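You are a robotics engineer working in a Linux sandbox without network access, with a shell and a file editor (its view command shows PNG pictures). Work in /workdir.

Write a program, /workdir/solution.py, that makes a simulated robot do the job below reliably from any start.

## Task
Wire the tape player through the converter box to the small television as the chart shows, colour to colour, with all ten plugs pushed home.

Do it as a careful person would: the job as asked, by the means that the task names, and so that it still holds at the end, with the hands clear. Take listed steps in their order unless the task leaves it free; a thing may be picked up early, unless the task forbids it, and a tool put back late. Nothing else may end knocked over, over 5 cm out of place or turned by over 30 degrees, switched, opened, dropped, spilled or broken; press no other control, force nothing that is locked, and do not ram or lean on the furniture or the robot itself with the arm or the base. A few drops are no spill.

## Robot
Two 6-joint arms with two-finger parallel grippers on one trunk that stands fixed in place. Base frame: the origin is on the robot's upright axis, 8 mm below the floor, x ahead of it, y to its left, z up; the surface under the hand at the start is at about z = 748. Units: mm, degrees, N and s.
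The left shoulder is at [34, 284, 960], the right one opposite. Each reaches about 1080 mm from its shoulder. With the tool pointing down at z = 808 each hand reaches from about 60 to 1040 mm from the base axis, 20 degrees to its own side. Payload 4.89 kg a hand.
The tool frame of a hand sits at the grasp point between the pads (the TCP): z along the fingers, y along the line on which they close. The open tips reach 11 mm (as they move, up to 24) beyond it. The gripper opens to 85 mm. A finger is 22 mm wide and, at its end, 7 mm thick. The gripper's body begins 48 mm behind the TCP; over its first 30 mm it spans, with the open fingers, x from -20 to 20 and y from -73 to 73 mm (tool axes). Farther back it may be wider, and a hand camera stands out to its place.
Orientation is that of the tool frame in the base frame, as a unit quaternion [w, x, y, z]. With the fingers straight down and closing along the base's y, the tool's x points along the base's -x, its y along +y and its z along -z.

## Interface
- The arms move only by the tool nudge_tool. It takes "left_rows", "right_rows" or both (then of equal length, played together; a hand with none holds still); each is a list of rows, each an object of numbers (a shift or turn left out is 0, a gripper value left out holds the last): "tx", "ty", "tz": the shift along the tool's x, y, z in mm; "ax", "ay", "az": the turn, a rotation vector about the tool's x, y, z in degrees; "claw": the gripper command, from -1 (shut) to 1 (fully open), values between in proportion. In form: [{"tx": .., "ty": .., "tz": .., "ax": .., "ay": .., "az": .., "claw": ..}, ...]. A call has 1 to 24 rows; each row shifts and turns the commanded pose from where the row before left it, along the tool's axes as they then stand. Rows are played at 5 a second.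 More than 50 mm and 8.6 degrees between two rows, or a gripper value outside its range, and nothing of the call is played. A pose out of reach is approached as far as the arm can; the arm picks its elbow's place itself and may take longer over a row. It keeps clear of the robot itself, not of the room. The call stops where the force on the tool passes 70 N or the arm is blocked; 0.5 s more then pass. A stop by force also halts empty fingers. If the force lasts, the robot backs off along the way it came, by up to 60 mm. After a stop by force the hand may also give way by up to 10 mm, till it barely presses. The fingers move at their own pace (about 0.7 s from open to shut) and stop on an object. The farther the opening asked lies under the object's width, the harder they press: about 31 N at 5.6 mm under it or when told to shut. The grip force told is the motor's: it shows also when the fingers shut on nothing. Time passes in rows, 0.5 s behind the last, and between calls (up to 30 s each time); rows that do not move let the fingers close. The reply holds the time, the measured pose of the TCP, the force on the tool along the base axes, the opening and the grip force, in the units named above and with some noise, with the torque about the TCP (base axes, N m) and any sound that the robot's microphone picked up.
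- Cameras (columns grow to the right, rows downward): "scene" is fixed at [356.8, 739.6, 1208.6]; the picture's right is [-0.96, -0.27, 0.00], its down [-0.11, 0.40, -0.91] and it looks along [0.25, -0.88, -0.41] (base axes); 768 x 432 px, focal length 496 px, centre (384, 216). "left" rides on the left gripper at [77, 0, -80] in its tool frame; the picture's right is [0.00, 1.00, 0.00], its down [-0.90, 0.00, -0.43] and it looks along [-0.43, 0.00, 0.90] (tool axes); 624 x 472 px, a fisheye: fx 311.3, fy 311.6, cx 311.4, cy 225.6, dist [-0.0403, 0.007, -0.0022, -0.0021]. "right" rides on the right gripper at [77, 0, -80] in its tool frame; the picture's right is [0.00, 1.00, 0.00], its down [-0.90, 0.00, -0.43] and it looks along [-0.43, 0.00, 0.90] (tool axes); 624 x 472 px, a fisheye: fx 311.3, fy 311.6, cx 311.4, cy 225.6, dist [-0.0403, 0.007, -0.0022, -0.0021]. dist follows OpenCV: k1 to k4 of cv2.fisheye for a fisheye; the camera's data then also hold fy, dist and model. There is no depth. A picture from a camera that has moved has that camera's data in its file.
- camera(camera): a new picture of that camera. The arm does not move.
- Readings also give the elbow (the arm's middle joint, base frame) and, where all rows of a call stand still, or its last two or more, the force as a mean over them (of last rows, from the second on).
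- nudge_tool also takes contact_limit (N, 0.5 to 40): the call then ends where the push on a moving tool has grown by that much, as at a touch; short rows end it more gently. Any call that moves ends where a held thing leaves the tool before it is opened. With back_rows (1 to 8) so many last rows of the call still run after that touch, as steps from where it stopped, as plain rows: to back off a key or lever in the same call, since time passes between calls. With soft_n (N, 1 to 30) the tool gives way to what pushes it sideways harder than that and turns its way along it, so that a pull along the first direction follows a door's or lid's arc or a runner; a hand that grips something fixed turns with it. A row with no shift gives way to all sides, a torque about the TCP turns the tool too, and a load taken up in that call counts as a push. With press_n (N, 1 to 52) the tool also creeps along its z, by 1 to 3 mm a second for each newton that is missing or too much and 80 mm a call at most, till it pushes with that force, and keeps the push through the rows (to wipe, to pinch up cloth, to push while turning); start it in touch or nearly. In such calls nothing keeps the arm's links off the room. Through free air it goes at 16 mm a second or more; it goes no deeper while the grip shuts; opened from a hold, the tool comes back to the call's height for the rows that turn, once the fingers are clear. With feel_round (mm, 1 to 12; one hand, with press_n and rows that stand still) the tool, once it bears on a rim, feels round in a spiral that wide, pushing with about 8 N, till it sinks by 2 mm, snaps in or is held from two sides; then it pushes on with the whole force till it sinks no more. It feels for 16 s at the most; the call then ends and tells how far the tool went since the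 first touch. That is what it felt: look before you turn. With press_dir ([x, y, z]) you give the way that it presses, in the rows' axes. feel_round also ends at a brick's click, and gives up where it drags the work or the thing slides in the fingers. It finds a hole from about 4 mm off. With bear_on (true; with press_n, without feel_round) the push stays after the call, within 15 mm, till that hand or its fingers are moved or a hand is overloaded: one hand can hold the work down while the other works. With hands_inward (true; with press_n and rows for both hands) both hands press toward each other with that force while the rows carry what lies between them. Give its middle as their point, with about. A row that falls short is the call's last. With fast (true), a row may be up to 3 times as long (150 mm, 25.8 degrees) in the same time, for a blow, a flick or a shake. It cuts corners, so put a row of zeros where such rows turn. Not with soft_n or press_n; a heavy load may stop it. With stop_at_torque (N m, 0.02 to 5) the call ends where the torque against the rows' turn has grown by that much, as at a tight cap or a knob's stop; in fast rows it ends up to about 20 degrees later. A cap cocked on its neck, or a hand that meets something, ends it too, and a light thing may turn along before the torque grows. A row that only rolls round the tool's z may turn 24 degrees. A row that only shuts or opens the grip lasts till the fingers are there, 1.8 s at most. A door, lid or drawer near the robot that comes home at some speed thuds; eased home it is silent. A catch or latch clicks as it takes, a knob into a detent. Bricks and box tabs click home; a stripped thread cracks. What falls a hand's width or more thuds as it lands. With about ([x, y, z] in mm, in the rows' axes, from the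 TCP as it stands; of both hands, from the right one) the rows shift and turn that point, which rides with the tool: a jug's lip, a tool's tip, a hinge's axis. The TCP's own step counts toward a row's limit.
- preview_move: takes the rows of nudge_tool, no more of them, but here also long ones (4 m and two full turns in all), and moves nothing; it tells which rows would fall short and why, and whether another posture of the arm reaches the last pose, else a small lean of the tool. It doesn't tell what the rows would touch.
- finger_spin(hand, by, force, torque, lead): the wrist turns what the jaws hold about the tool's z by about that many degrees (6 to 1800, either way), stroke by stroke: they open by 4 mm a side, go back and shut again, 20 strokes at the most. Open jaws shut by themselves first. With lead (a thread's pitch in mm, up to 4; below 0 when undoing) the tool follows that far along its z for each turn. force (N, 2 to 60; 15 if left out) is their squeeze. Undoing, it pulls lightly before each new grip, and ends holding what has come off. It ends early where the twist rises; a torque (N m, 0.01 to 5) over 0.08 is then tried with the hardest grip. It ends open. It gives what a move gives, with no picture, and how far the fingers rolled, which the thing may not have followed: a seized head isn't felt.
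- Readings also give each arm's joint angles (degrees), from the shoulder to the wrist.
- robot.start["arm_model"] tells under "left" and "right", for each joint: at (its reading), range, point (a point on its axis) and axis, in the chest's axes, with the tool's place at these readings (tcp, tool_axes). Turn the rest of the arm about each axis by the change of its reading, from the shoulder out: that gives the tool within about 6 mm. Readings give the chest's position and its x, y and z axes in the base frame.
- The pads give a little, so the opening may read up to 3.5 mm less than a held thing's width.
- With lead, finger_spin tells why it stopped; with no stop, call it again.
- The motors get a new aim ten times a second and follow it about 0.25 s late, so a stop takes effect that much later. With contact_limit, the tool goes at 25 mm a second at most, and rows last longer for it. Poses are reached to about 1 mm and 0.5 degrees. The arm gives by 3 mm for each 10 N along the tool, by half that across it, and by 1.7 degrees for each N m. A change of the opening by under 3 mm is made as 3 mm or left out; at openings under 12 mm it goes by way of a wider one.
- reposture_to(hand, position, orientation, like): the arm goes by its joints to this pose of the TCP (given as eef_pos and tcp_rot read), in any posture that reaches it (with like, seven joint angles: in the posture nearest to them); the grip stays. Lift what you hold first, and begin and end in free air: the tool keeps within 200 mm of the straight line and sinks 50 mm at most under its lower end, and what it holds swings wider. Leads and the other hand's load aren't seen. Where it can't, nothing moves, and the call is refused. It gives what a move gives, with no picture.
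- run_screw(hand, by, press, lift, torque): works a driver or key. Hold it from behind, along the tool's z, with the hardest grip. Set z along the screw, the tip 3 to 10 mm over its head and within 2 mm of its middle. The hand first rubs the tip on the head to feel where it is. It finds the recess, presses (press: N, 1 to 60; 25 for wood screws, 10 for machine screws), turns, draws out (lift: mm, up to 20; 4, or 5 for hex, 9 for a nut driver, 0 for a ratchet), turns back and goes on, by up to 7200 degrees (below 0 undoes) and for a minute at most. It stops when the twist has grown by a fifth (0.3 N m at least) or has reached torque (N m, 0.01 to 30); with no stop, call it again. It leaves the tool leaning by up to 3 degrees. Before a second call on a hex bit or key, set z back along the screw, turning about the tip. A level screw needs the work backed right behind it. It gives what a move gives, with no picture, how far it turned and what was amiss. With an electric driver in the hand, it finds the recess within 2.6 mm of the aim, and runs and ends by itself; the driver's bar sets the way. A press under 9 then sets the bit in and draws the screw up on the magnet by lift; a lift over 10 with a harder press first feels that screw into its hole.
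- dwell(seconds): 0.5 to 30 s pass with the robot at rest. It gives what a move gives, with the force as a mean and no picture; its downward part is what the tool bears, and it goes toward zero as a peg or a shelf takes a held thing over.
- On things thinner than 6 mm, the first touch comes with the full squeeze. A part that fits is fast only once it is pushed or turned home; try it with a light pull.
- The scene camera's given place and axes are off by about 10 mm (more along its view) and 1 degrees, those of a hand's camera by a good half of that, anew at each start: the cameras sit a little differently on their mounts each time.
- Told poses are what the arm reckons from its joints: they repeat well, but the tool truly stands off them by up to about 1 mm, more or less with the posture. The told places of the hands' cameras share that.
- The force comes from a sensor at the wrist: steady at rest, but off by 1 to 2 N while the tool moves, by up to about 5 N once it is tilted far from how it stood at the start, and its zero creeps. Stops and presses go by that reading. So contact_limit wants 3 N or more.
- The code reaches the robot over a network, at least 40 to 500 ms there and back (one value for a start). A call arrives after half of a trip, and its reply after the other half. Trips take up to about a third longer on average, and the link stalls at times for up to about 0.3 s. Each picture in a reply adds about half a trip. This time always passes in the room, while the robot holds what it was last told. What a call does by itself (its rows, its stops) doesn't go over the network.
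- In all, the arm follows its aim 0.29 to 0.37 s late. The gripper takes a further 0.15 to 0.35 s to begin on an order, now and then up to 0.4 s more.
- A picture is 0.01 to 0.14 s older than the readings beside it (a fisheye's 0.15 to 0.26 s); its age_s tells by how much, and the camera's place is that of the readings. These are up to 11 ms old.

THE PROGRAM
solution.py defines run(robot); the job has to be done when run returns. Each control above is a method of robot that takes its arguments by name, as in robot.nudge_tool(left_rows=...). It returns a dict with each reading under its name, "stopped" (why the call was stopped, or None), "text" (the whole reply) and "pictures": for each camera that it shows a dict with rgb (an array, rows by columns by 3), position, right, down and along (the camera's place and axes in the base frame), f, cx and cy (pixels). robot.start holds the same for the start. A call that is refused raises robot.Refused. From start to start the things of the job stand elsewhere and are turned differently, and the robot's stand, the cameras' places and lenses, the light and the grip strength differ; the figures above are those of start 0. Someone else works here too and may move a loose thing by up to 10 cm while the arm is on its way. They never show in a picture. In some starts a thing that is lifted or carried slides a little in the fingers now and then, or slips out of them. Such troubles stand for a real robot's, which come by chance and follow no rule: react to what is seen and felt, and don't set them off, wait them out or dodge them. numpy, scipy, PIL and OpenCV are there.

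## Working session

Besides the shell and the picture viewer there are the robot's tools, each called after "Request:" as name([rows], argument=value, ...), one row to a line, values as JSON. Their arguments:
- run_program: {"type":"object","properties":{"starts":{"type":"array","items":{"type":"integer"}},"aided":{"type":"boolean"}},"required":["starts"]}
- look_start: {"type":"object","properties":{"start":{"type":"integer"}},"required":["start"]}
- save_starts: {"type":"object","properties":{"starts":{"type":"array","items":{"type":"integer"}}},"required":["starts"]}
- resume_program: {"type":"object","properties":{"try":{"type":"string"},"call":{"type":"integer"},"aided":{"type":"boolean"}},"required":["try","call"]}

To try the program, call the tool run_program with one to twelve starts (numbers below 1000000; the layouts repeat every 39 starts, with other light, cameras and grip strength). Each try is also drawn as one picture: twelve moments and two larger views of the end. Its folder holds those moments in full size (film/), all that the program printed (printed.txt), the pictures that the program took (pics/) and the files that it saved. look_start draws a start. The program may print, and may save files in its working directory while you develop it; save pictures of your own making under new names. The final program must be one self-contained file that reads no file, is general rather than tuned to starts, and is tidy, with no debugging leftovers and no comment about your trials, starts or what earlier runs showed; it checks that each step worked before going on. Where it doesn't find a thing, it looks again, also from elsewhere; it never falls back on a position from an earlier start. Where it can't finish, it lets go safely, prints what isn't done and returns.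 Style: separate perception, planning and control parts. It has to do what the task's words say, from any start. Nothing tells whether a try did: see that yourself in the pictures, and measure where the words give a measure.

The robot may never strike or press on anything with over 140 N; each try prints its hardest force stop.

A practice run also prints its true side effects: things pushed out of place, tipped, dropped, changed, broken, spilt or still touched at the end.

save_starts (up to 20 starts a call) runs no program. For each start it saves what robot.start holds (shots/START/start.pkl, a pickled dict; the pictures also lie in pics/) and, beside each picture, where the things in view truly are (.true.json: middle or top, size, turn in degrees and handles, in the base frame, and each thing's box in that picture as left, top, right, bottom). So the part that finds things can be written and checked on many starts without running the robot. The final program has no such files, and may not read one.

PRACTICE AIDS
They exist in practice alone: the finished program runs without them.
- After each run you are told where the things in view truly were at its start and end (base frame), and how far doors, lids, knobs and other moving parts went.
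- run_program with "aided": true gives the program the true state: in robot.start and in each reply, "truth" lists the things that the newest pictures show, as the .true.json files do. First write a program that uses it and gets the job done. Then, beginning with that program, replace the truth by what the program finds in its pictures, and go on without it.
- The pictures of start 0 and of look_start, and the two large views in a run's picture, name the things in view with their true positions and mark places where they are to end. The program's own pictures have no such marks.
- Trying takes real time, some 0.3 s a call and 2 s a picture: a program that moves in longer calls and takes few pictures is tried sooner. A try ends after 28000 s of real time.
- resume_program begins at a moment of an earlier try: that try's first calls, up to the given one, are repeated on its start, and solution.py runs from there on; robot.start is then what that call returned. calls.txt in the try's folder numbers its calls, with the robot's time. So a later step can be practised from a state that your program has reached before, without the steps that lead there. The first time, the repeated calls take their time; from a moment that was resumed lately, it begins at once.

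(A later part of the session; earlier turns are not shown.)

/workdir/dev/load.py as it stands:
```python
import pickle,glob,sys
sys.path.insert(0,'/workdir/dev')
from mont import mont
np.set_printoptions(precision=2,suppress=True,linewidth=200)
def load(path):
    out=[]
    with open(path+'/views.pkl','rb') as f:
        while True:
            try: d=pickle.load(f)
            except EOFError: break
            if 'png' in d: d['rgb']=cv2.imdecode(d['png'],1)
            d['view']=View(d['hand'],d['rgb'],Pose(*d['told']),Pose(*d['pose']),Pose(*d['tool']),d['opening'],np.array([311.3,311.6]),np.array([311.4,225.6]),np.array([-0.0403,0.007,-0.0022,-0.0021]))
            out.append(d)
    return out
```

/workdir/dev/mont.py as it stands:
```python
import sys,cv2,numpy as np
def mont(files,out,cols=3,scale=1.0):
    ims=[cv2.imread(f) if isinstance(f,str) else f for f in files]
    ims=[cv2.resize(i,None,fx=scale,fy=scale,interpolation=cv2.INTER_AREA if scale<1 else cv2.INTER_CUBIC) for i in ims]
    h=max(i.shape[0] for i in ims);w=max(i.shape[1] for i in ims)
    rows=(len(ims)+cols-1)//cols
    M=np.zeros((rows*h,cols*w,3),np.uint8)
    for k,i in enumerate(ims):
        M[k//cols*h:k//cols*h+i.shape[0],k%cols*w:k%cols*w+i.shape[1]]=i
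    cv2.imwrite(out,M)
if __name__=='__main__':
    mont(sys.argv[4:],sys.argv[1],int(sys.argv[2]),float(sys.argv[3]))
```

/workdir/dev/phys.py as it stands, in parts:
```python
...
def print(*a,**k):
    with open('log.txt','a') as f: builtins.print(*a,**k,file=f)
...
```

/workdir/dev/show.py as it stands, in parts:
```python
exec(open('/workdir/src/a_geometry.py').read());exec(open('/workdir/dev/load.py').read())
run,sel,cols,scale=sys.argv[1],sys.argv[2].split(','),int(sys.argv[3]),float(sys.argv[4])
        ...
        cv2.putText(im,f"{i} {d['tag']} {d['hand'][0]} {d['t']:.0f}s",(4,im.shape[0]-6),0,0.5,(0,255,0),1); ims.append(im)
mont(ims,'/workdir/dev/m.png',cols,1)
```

Request:
run_program(starts=[0,5,6,16,26,36], aided=true)

```text
start 0: the program ran to its end; ended at 231 s after 205 calls; force stops 0; side effects: none; picture: runs/006_start0/film.png
truly, at the start (base frame, mm): white audio lead middle [554.0, 274.0, 750.0]; white audio plug middle [674.0, 333.0, 754.0], turned -88.0 degrees; white audio plug middle [678.0, 223.0, 754.0], turned -88.0 degrees; yellow video lead middle [585.0, 147.0, 750.0]; yellow video plug middle [719.0, 158.0, 754.0], turned -110.0 degrees; yellow video plug middle [682.0, 55.0, 754.0], turned -110.0 degrees; red audio lead middle [574.0, -23.0, 750.0]; red audio plug middle [705.0, 5.0, 754.0], turned -102.0 degrees; red audio plug middle [682.0, -102.0, 754.0], turned -102.0 degrees; black picture lead middle [474.0, -80.0, 751.0]; black picture plug middle [591.0, -20.0, 754.0], turned -87.0 degrees; black picture plug middle [595.0, -130.0, 754.0], turned -88.0 degrees; grey power lead middle [504.0, -375.0, 750.0]; grey power plug middle [623.0, -317.0, 754.0], turned -89.0 degrees; grey power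 plug middle [625.0, -428.0, 754.0], turned -89.0 degrees; small television middle [789.0, -357.0, 847.0], turned -93.0 degrees
truly, at the end (base frame, mm): white audio lead middle [554.0, 274.0, 750.0]; white audio plug middle [674.0, 333.0, 754.0], turned -88.0 degrees; white audio plug middle [678.0, 223.0, 754.0], turned -88.0 degrees; yellow video lead middle [585.0, 147.0, 750.0]; yellow video plug middle [719.0, 158.0, 754.0], turned -110.0 degrees; yellow video plug middle [682.0, 55.0, 754.0], turned -109.0 degrees; red audio lead middle [616.0, 95.0, 761.0]; red audio plug middle [753.0, 131.0, 790.0], turned -94.0 degrees; red audio plug middle [718.0, 25.0, 754.0], turned -95.0 degrees; black picture lead middle [636.0, -107.0, 755.0]; black picture plug middle [734.0, 46.0, 756.0], turned -59.0 degrees; black picture plug middle [715.0, -275.0, 754.0], turned -145.0 degrees; grey power lead middle [656.0, -134.0, 774.0]; grey power plug middle [722.0, -158.0, 790.0], turned -95.0 degrees; grey power plug middle [737.0, -249.0, 790.0], turned -102.0 degrees; tape player middle [896.0, 260.0, 793.0], turned -95.0 degrees

start 5: the program ran to its end; ended at 191 s after 187 calls; force stops 0; side effects: none; picture: runs/006_start5/film.png
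truly, at the start (base frame, mm): white audio lead middle [540.0, 157.0, 744.0]; white audio plug middle [623.0, 262.0, 746.0], turned -66.0 degrees; white audio plug middle [674.0, 163.0, 746.0], turned -63.0 degrees; yellow video lead middle [529.0, 150.0, 744.0]; yellow video plug middle [647.0, 214.0, 746.0], turned -81.0 degrees; yellow video plug middle [654.0, 100.0, 746.0], turned -91.0 degrees; red audio lead middle [530.0, -14.0, 744.0]; red audio plug middle [599.0, 88.0, 746.0], turned -71.0 degrees; red audio plug middle [689.0, -46.0, 746.0], turned -87.0 degrees; black picture lead middle [549.0, -22.0, 743.0]; black picture plug middle [679.0, -1.0, 746.0], turned -106.0 degrees; black picture plug middle [649.0, -107.0, 746.0], turned -105.0 degrees; grey power lead middle [597.0, -285.0, 743.0]; grey power plug middle [726.0, -255.0, 746.0], turned -101.0 degrees; grey power plug middle [704.0, -363.0, 746.0], turned -101.0 degrees; small television middle [869.0, -316.0, 839.0], turned -86.0 degrees
truly, at the end (base frame, mm): white audio lead middle [540.0, 157.0, 744.0]; white audio plug middle [623.0, 262.0, 746.0], turned -66.0 degrees; white audio plug middle [674.0, 163.0, 746.0], turned -63.0 degrees; yellow video lead middle [529.0, 151.0, 744.0]; yellow video plug middle [647.0, 214.0, 746.0], turned -81.0 degrees; yellow video plug middle [655.0, 104.0, 746.0], turned -89.0 degrees; red audio lead middle [612.0, 110.0, 764.0]; red audio plug middle [726.0, 171.0, 782.0], turned -83.0 degrees; red audio plug middle [737.0, 71.0, 782.0], turned -83.0 degrees; black picture lead middle [651.0, -158.0, 750.0]; black picture plug middle [751.0, -62.0, 781.0], turned -83.0 degrees; black picture plug middle [773.0, -273.0, 746.0], turned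 -115.0 degrees; grey power lead middle [721.0, -226.0, 785.0]; grey power plug middle [757.0, -113.0, 782.0], turned -81.0 degrees; grey power plug middle [789.0, -197.0, 746.0], turned -84.0 degrees; tape player middle [840.0, 326.0, 785.0], turned -83.0 degrees

start 6: the program ran to its end; ended at 207 s after 185 calls; force stops 0; side effects: none; picture: runs/006_start6/film.png
truly, at the start (base frame, mm): white audio lead middle [572.0, 204.0, 735.0]; white audio plug middle [665.0, 303.0, 738.0], turned -65.0 degrees; white audio plug middle [703.0, 207.0, 738.0], turned -67.0 degrees; yellow video lead middle [578.0, 106.0, 736.0]; yellow video plug middle [703.0, 145.0, 738.0], turned -94.0 degrees; yellow video plug middle [696.0, 40.0, 738.0], turned -100.0 degrees; red audio lead middle [663.0, -14.0, 736.0]; red audio plug middle [771.0, 58.0, 738.0], turned -79.0 degrees; red audio plug middle [791.0, -50.0, 738.0], turned -79.0 degrees; black picture lead middle [604.0, -150.0, 735.0]; black picture plug middle [724.0, -95.0, 738.0], turned -90.0 degrees; black picture plug middle [724.0, -205.0, 738.0], turned -90.0 degrees; grey power lead middle [662.0, -360.0, 735.0]; grey power plug middle [759.0, -271.0, 738.0], turned -72.0 degrees; grey power plug middle [793.0, -375.0, 738.0], turned -72.0 degrees; small television middle [929.0, -397.0, 831.0], turned -87.0 degrees
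truly, at the end (base frame, mm): white audio lead middle [572.0, 204.0, 735.0]; white audio plug middle [665.0, 303.0, 738.0], turned -65.0 degrees; white audio plug middle [703.0, 207.0, 738.0], turned -67.0 degrees; yellow video lead middle [578.0, 106.0, 736.0]; yellow video plug middle [703.0, 145.0, 738.0], turned -94.0 degrees; yellow video plug middle [696.0, 41.0, 738.0], turned -100.0 degrees; red audio lead middle [705.0, 51.0, 756.0]; red audio plug middle [823.0, 94.0, 774.0], turned -90.0 degrees; red audio plug middle [824.0, -6.0, 774.0], turned -90.0 degrees; black picture lead middle [730.0, -250.0, 755.0]; black picture plug middle [822.0, -141.0, 774.0], turned -89.0 degrees; black picture plug middle [857.0, -346.0, 776.0], turned -95.0 degrees; grey power lead middle [754.0, -297.0, 777.0]; grey power plug middle [822.0, -192.0, 775.0], turned -87.0 degrees; grey power plug middle [862.0, -299.0, 773.0], turned -88.0 degrees; tape player middle [954.0, 235.0, 777.0], turned -90.0 degrees

start 16: the program ran to its end; ended at 219 s after 184 calls; force stops 0; side effects: none; picture: runs/006_start16/film.png
truly, at the start (base frame, mm): white audio lead middle [508.0, 496.0, 741.0]; white audio plug middle [642.0, 492.0, 744.0], turned -116.0 degrees; white audio plug middle [594.0, 393.0, 744.0], turned -116.0 degrees; yellow video lead middle [454.0, 197.0, 739.0]; yellow video plug middle [587.0, 208.0, 744.0], turned -109.0 degrees; yellow video plug middle [551.0, 105.0, 744.0], turned -109.0 degrees; red audio lead middle [578.0, 81.0, 741.0]; red audio plug middle [671.0, 178.0, 744.0], turned -68.0 degrees; red audio plug middle [712.0, 76.0, 744.0], turned -68.0 degrees; black picture lead middle [537.0, -89.0,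 741.0]; black picture plug middle [637.0, -3.0, 744.0], turned -74.0 degrees; black picture plug middle [667.0, -108.0, 744.0], turned -74.0 degrees; grey power lead middle [584.0, -225.0, 741.0]; grey power plug middle [710.0, -187.0, 744.0], turned -98.0 degrees; grey power plug middle [694.0, -296.0, 744.0], turned -98.0 degrees; small television middle [847.0, -210.0, 837.0], turned -87.0 degrees
truly, at the end (base frame, mm): white audio lead middle [508.0, 496.0, 741.0]; white audio plug middle [642.0, 492.0, 744.0], turned -116.0 degrees; white audio plug middle [594.0, 393.0, 744.0], turned -116.0 degrees; yellow video lead middle [465.0, 205.0, 740.0]; yellow video plug middle [587.0, 209.0, 744.0], turned -110.0 degrees; yellow video plug middle [582.0, 161.0, 745.0], turned -91.0 degrees; red audio lead middle [612.0, 209.0, 760.0]; red audio plug middle [717.0, 286.0, 780.0], turned -83.0 degrees; red audio plug middle [741.0, 184.0, 780.0], turned -85.0 degrees; black picture lead middle [652.0, -57.0, 764.0]; black picture plug middle [751.0, 49.0, 780.0], turned -84.0 degrees; black picture plug middle [777.0, -158.0, 780.0], turned -96.0 degrees; grey power lead middle [671.0, -25.0, 767.0]; grey power plug middle [756.0, -1.0, 780.0], turned -84.0 degrees; grey power plug middle [780.0, -109.0, 780.0], turned -95.0 degrees; tape player middle [831.0, 441.0, 783.0], turned -83.0 degrees

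start 26: the program ran to its end; ended at 208 s after 193 calls; force stops 22, the hardest at 114 N; side effects: none; picture: runs/006_start26/film.png
truly, at the start (base frame, mm): white audio lead middle [654.0, 154.0, 750.0]; white audio plug middle [743.0, 254.0, 753.0], turned -66.0 degrees; white audio plug middle [788.0, 153.0, 753.0], turned -66.0 degrees; yellow video lead middle [547.0, -32.0, 749.0]; yellow video plug middle [660.0, 53.0, 753.0], turned -75.0 degrees; yellow video plug middle [670.0, -63.0, 753.0], turned -75.0 degrees; red audio lead middle [628.0, -72.0, 750.0]; red audio plug middle [747.0, -10.0, 753.0], turned -87.0 degrees; red audio plug middle [753.0, -119.0, 753.0], turned -87.0 degrees; black picture lead middle [623.0, -317.0, 751.0]; black picture plug middle [741.0, -256.0, 753.0], turned -87.0 degrees; black picture plug middle [744.0, -367.0, 753.0], turned -86.0 degrees; grey power lead middle [580.0, -404.0, 751.0]; grey power plug middle [707.0, -437.0, 753.0], turned -129.0 degrees; grey power plug middle [639.0, -524.0, 753.0], turned -128.0 degrees; small television middle [858.0, -482.0, 846.0], turned -95.0 degrees
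truly, at the end (base frame, mm): white audio lead middle [654.0, 154.0, 750.0]; white audio plug middle [743.0, 254.0, 753.0], turned -66.0 degrees; white audio plug middle [788.0, 153.0, 753.0], turned -66.0 degrees; yellow video lead middle [551.0, -29.0, 750.0]; yellow video plug middle [660.0, 53.0, 753.0], turned -75.0 degrees; yellow video plug middle [680.0, -56.0, 754.0], turned -78.0 degrees; red audio lead middle [699.0, -16.0, 767.0]; red audio plug middle [822.0, 27.0, 789.0], turned -94.0 degrees; red audio plug middle [815.0, -73.0, 789.0], turned -94.0 degrees; black picture lead middle [693.0, -283.0, 757.0]; black picture plug middle [793.0, -216.0, 753.0], turned -114.0 degrees; black picture plug middle [794.0, -422.0, 787.0], turned -102.0 degrees; grey power lead middle [731.0, -321.0, 767.0]; grey power plug middle [799.0, -259.0, 789.0], turned -91.0 degrees; grey power plug middle [773.0, -450.0, 765.0], turned -38.0 degrees; tape player middle [963.0, 157.0, 792.0], turned -94.0 degrees

start 36: the program ran to its end; ended at 211 s after 201 calls; force stops 0; side effects: none; picture: runs/006_start36/film.png
truly, at the start (base frame, mm): white audio lead middle [577.0, 308.0, 736.0]; white audio plug middle [668.0, 406.0, 740.0], turned -67.0 degrees; white audio plug middle [710.0, 305.0, 740.0], turned -67.0 degrees; yellow video lead middle [479.0, 137.0, 734.0]; yellow video plug middle [612.0, 140.0, 740.0], turned -113.0 degrees; yellow video plug middle [570.0, 39.0, 740.0], turned -113.0 degrees; red audio lead middle [592.0, -21.0, 737.0]; red audio plug middle [692.0, 77.0, 740.0], turned -76.0 degrees; red audio plug middle [718.0, -30.0, 740.0], turned -76.0 degrees; black picture lead middle [556.0, -50.0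, 736.0]; black picture plug middle [669.0, 18.0, 739.0], turned -84.0 degrees; black picture plug middle [681.0, -91.0, 739.0], turned -84.0 degrees; grey power lead middle [591.0, -189.0, 736.0]; grey power plug middle [722.0, -202.0, 740.0], turned -120.0 degrees; grey power plug middle [667.0, -297.0, 739.0], turned -120.0 degrees; small television middle [856.0, -306.0, 832.0], turned -93.0 degrees
truly, at the end (base frame, mm): white audio lead middle [577.0, 308.0, 736.0]; white audio plug middle [668.0, 406.0, 740.0], turned -67.0 degrees; white audio plug middle [710.0, 305.0, 740.0], turned -67.0 degrees; yellow video lead middle [478.0, 139.0, 734.0]; yellow video plug middle [612.0, 140.0, 740.0], turned -113.0 degrees; yellow video plug middle [577.0, 82.0, 740.0], turned -86.0 degrees; red audio lead middle [655.0, 95.0, 745.0]; red audio plug middle [760.0, 194.0, 775.0], turned -88.0 degrees; red audio plug middle [754.0, 106.0, 740.0], turned -52.0 degrees; black picture lead middle [662.0, -131.0, 738.0]; black picture plug middle [758.0, -40.0, 764.0], turned -89.0 degrees; black picture plug middle [785.0, -247.0, 739.0], turned -115.0 degrees; grey power lead middle [685.0, -184.0, 740.0]; grey power plug middle [775.0, -170.0, 740.0], turned -101.0 degrees; grey power plug middle [761.0, -136.0, 742.0], turned -97.0 degrees; tape player middle [887.0, 338.0, 778.0], turned -88.0 degrees
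```

```bash
cd /workdir; python3 - <<'E'
import glob,re
for f in sorted(glob.glob('runs/006_*/log.txt')):
    print(f); s=''
    for l in open(f):
        m=re.match(r'\s+cmd (\S+) nose \[(.*?)\] F \[(.*?)\] (.*)',l)
        if m: s+=f"{m[2].split()[0]}:{-float(m[3].split()[0]):.0f}{'*' if m[4].strip()=='snap' else m[4].strip()} "
        elif l.startswith('====='): s+='\n'+l.split()[1]+' '+l[l.index('real'):].strip()+' '
        elif 'tv' in l or 'none' in l or 'turned' in l: s+=l.strip()
        elif '->' in l:
            v=[float(a) for a in re.search(r'\[(.*?)\]',l)[1].split()]
            if abs(v[1])<10: s+=f'-> {v[0]} '
    print(s)
E
```

```text
runs/006_start0/log.txt

grey real 0 sim 0.0 -0.1:-0 0.4:2 1.2:4 1.9:6 2.2:10 4.:10 4.7:11 6.3:11 8.:10 10.2:10 11.1:10 11.2:13 15.4:7 15.4:10 18.3:7 19.:9 21.:8 21.9:8 23.6:7 25.2:7 -> 25.1 tv [13. -4.  0.] -5.0
grey real 63 sim 41.3 -0.2:-1 0.4:1 1.7:3 2.3:6 3.1:7 3.8:9 4.3:13 4.8:15 5.5:18 6.:21 9.1:14* 9.7:16 -> 9.8 tv [13. -4.  0.] -5.0
black real 117 sim 74.1 -0.2:-1 1.:0 3.2:-0 4.3:-0 6.3:-1 7.3:-1 8.3:-0 10.7:-1 11.8:0 13.7:0 14.3:-0 16.5:-0 16.5:2 16.5:6 16.6:12 19.1:8 19.1:12 21.1:11 23.9:8 24.8:9 -> 24.7 tv [19. -7.  0.] -7.0
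black real 194 sim 113.3 -0.4:-0 -0.3:3 -0.3:9 -0.3:13 -0.2:16 -0.:20 0.:26 0.1:29 0.:31 0.1:37 1.1:38 2.5:37 4.:37 6.:37 8.2:35 10.:34 11.4:33 12.9:34 14.4:33 14.4:39 -> -1.1 tv [19. -7.  0.] -7.0
red real 261 sim 154.1 0.4:-0 2.:-0 3.:1 4.4:3 5.3:5 6.:7 8.4:4 8.9:7 9.4:9 9.8:12 10.3:15 11.8:16 14.:13 15.1:13* 16.3:15 -> 16.0 
red real 326 sim 192.1 -3.1:6 -3.2:8 -3.:12 -2.6:17 -2.1:20 -1.7:24 -1.9:26 3.5:15 4.2:18 4.9:20 5.:24 6.2:24 7.7:23 10.7:23 11.9:22 19.9:2 19.9:11 19.9:13 19.9:17 19.9:22 -> -6.6 
runs/006_start16/log.txt

grey real 0 sim 0.0 -0.6:2 -0.2:5 0.7:8 1.:9 3.2:9 4.7:9 6.:11 6.1:14 7.7:12 9.2:12 10.5:12 13.7:9 15.3:8 16.9:9 18.5:7 18.6:10 20.8:8 22.4:7 24.6:7 25.7:8 -> 25.7 tv [14. -3.  0.] -5.0
grey real 70 sim 43.1 0.1:0 1.3:1 2.5:3 3.3:5 4.3:7 4.8:8 5.6:10 7.7:10 9.6:10* 9.8:13 -> 9.1 tv [14. -3.  0.] -5.0
black real 123 sim 74.0 -0.2:-0 1.4:-0 3.1:-0 4.3:0 6.3:-0 7.2:-0 8.7:-0 10.6:-0 11.7:-0 13.9:-0 14.8:0 16.4:-0 16.8:1 17.9:4 18.2:6 19.9:9 20.6:10 21.:11 23.:11 25.2:9 -> 26.1 tv [17. -4.  0.] -6.0
black real 190 sim 114.4 -0.5:2 0.3:5 0.8:9 1.5:11 1.9:14 3.2:15 3.3:18 4.:20 4.:25 8.3:17* 8.3:23 -> 8.4 tv [17. -4.  0.] -6.0
red real 255 sim 147.9 0.4:0 1.3:2 3.2:2 3.8:3 5.2:4 6.7:4 7.8:6 8.9:9 9.4:10 10.3:11 12.1:11* 13.4:10 -> 13.8 
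red real 313 sim 184.8 0.3:0 1.6:1 2.6:4 3.6:5 4.8:5 6.4:5 7.3:8 7.5:10 8.3:12 9.1:15 10.8:14 12.6:13* 13.3:15 -> 13.8 
runs/006_start26/log.txt

grey real 0 sim 0.0 0.2:0 1.1:3 2.:6 2.6:8 2.8:10 4.1:13 6.1:11 6.1:14 7.6:14 9.8:12 11.9:11 14.1:8 15.3:9 17.1:9 18.2:9 20.6:7 21.5:9 22.8:9 24.6:8 25.3:8 -> 25.5 tv [12. -6.  0.] -5.0
grey real 73 sim 39.9 0.1:1 1.7:2 2.3:3 3.5:4 4.6:7 5.3:9 7.5:8 8.:9* 9.6:10 -> 9.8 tv [12. -6.  0.] -5.0
black real 125 sim 66.5 0.6:0 2.2:0 2.8:0 4.7:-0 6.:-0 7.8:-0 9.2:0 10.8:0 12.2:0 13.6:0 15.3:0 16.6:0 16.7:3 16.8:10 19.:8 19.4:12 22.8:6 23.2:6 24.8:8 25.5:10 -> 24.5 tv [15. -7.  0.] -6.0
black real 237 sim 103.8 -16.1:-3 -15.2:-3 -15.1:-2 -14.9:-1 -14.5:-0 -14.3:1 -14.2:0 -14.:2 -13.8:2 -13.2:3 -13.5:3 -13.3:4 -13.3:3 -13.2:4 -12.9:5 -12.7:5 -12.6:5 -12.6:6 -12.:8 -12.4:9 -> -0.6 tv [15. -7.  0.] -6.0
red real 373 sim 144.0 -0.2:-0 1.4:1 2.6:2 3.4:4 4.2:6 6.4:5 7.2:7 7.7:9 8.4:12 9.:15 9.7:18 12.4:14* 13.7:14 -> 14.0 
red real 431 sim 178.3 0.1:0 1.6:0 2.5:2 3.7:4 4.7:4 6.6:4 6.9:6 7.8:9 8.6:11 9.4:13 10.8:13 12.5:13* 13.3:15 -> 13.9 
runs/006_start36/log.txt

grey real 0 sim 0.0 0.3:0 1.:2 2.1:5 2.6:6 3.1:10 4.1:11 6.7:8 7.9:9 9.5:9 10.6:9 12.1:9 14.6:8 16.1:6 17.7:6 19.3:6 20.6:5 21.4:8 22.8:6 24.9:6 26.8:6 -> -42.9 -> 26.1 tv [12. -5.  0.] -5.0
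grey real 63 sim 38.0 0.2:-0 1.2:0 3.:0 4.3:-0 6.3:-0 7.1:0 9.1:0 9.6:0 11.6:1 13.:1 14.5:2 15.5:3 16.2:5 16.2:10 16.3:12 16.3:20 16.3:23 16.2:28 16.3:32 16.2:35 tv [12. -5.  0.] -5.0
black real 162 sim 76.0 0.3:-1 1.1:0 2.8:-0 4.2:0 5.7:-0 7.3:-1 9.1:-1 10.4:-0 11.9:0 13.4:-0 14.9:-1 16.5:0 16.7:2 16.7:7 19.:8 18.9:10 20.7:8 22.6:8 23.7:8 24.6:11 -> 20.6 tv [19. -7.  0.] -7.0
black real 245 sim 112.3 -0.3:-1 0.9:1 1.6:5 2.3:6 2.5:8 4.2:11 5.:14 5.2:16 8.7:9* 9.:12 -> 9.1 tv [19. -7.  0.] -7.0
red real 292 sim 140.5 0.1:0 2.:1 2.8:1 3.8:3 4.7:4 6.6:4 7.7:5 8.3:8 9.:10 10.2:12 11.7:11 12.6:11* 14.2:12 -> 14.7 
red real 352 sim 174.7 5.:0 6.8:-0 8.:0 10.2:-0 10.8:0 12.2:0 14.1:0 15.3:-0 17.2:0 18.3:0 19.8:0 20.6:3 20.6:7 20.6:13 20.6:16 20.6:20 20.6:26 20.6:30 20.5:35 20.7:38 
runs/006_start5/log.txt

grey real 0 sim 0.0 -0.3:0 1.2:1 2.1:3 2.7:4 3.4:7 3.7:9 5.:11 6.9:11 8.1:11 9.6:11 9.6:14 11.3:13 13.1:14 16.3:8 18.1:9 18.7:9 20.8:8 22.6:8 23.2:8 25.3:7 -> 24.5 tv [12. -2.  0.] -5.0
grey real 58 sim 36.9 -1.6:4 -1.6:10 -1.5:13 -1.5:18 -1.4:21 -1.4:24 -1.4:30 -0.8:33 8.9:10* 8.8:12 -> 9.9 tv [12. -2.  0.] -5.0
black real 108 sim 63.8 0.3:0 1.1:0 2.3:0 4.5:1 6.3:1 7.2:1 8.9:0 9.9:1 12.:1 12.6:1 14.9:1 15.3:5 15.3:8 16.8:11 16.7:12 20.1:8 20.2:10 21.:14 24.3:8 25.6:11 -> 1.7 tv [20. -5.  0.] -7.0
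black real 269 sim 99.0 -0.:0 0.5:2 1.2:4 2.3:8 2.6:10 3.6:12 4.5:15 4.5:18 7.4:14 8.9:14* 8.9:18 -> 9.4 tv [20. -5.  0.] -7.0
red real 320 sim 127.3 -1.1:2 0.5:3 1.5:5 2.:7 4.5:5 4.9:7 5.7:12 6.2:13 6.7:15 7.6:19 10.4:13 11.5:14* 12.5:16 -> 14.1 
red real 386 sim 160.1 -0.2:1 0.7:5 0.8:7 3.5:5 3.7:7 4.5:10 7.:8 7.1:11 7.1:17 7.1:20 8.3:20 9.4:21 9.9:22 12.9:19* 14.:20 -> 13.1 
runs/006_start6/log.txt

grey real 0 sim 0.0 -0.:-0 1.4:2 2.2:5 2.7:7 3.8:9 4.6:12 5.:13 7.1:10 9.6:11 10.7:11 12.:11 13.1:10 15.8:8 16.8:8 18.9:8 20.1:6 22.2:8 23.:8 25.1:7 26.:8 -> 26.7 tv [12. -4.  0.] -5.0
grey real 62 sim 40.7 0.5:2 1.4:1 2.8:3 3.2:4 4.3:6 4.7:8 5.4:10 7.1:11 8.7:11* 10.4:12 -> 9.5 tv [12. -4.  0.] -5.0
black real 106 sim 69.6 0.1:0 2.2:0 2.9:0 4.7:1 5.9:1 7.7:1 8.4:1 10.3:1 11.8:1 13.3:2 14.7:2 16.:3 16.7:5 17.1:7 18.:10 18.5:11 19.6:13 21.2:14 22.4:14 24.:14 -> 24.1 tv [16. -4.  0.] -6.0
black real 219 sim 109.2 -0.1:0 0.5:6 1.9:5 2.2:10 2.3:12 3.8:13 4.3:16 5.6:14 8.4:11* 8.7:17 -> 9.3 tv [16. -4.  0.] -6.0
red real 265 sim 139.6 -0.3:0 1.9:1 2.7:0 3.9:3 4.8:4 6.5:4 7.1:4 8.4:6 9.3:10 9.9:11 11.3:12 12.8:12* 14.:11 -> 14.4 
red real 320 sim 174.7 -0.1:0 1.3:0 2.3:1 3.4:3 4.1:5 6.3:5 7.3:5 8.2:8 8.6:10 9.:12 10.:15 12.1:14 13.1:14* 14.4:16 -> 14.5 
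```

```bash
cd /workdir; cat > dev/t4.py <<'E'
exec(open('/workdir/src/a_geometry.py').read());exec(open('/workdir/dev/load.py').read())
ims=[]
for s,js in [(0,[3,5]),(36,[1,5]),(5,[1,4,5,2]),(26,[3]),(16,[3])]:
    D=load(f'runs/006_start{s}')
    for j in js:
        for d in D[6*j+1:6*j+4]:
            im=d['rgb'][::-1,::-1,::-1]
            im=(im[110:270,232:392] if d['tag']!='above' else im[170:330,232:392])
            im=cv2.resize((255*(im/255)**0.7).astype(np.uint8),None,fx=2,fy=2,interpolation=cv2.INTER_CUBIC)
            cv2.putText(im,f"s{s} j{j} {d['tag']} {d['opening']}",(4,im.shape[0]-6),0,0.5,(0,255,0),1); ims.append(im)
mont(ims,'dev/m.png',6,1)
E
python3 dev/t4.py; grep -A1 ===== runs/006_start{0,36,5,26}/log.txt -h | grep -v '^--\|====' | tr '\n' ';'
```

```text
[625.0, -428.0, 754.0] 1.0 90;[631.0, -308.0, 754.0] -80.0 90;[587.0, -99.0, 754.0] 17.0 90;[596.0, -33.0, 754.0] 55.0 89;[705.0, 5.0, 754.0] -12.0 90;[681.0, -104.0, 754.0] -15.0 90;[667.0, -297.0, 739.0] -30.0 90;[725.0, -200.0, 740.0] -47.0 90;[681.0, -91.0, 739.0] 5.0 90;[672.0, 16.0, 739.0] 47.0 90;[692.0, 77.0, 740.0] 14.0 90;[736.0, -62.0, 741.0] -10.0 81;[704.0, -363.0, 746.0] -11.0 90;[728.0, -251.0, 746.0] -37.0 90;[649.0, -107.0, 746.0] -15.0 90;[682.0, -2.0, 746.0] 44.0 90;[599.0, 88.0, 746.0] 23.0 90;[697.0, -94.0, 747.0] -18.0 82;[639.0, -524.0, 753.0] -38.0 90;[708.0, -435.0, 753.0] -42.0 90;[755.0, -335.0, 753.0] -52.0 90;[781.0, -243.0, 753.0] -18.0 90;[747.0, -10.0, 753.0] 3.0 90;[754.0, -120.0, 753.0] 1.0 90;
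```

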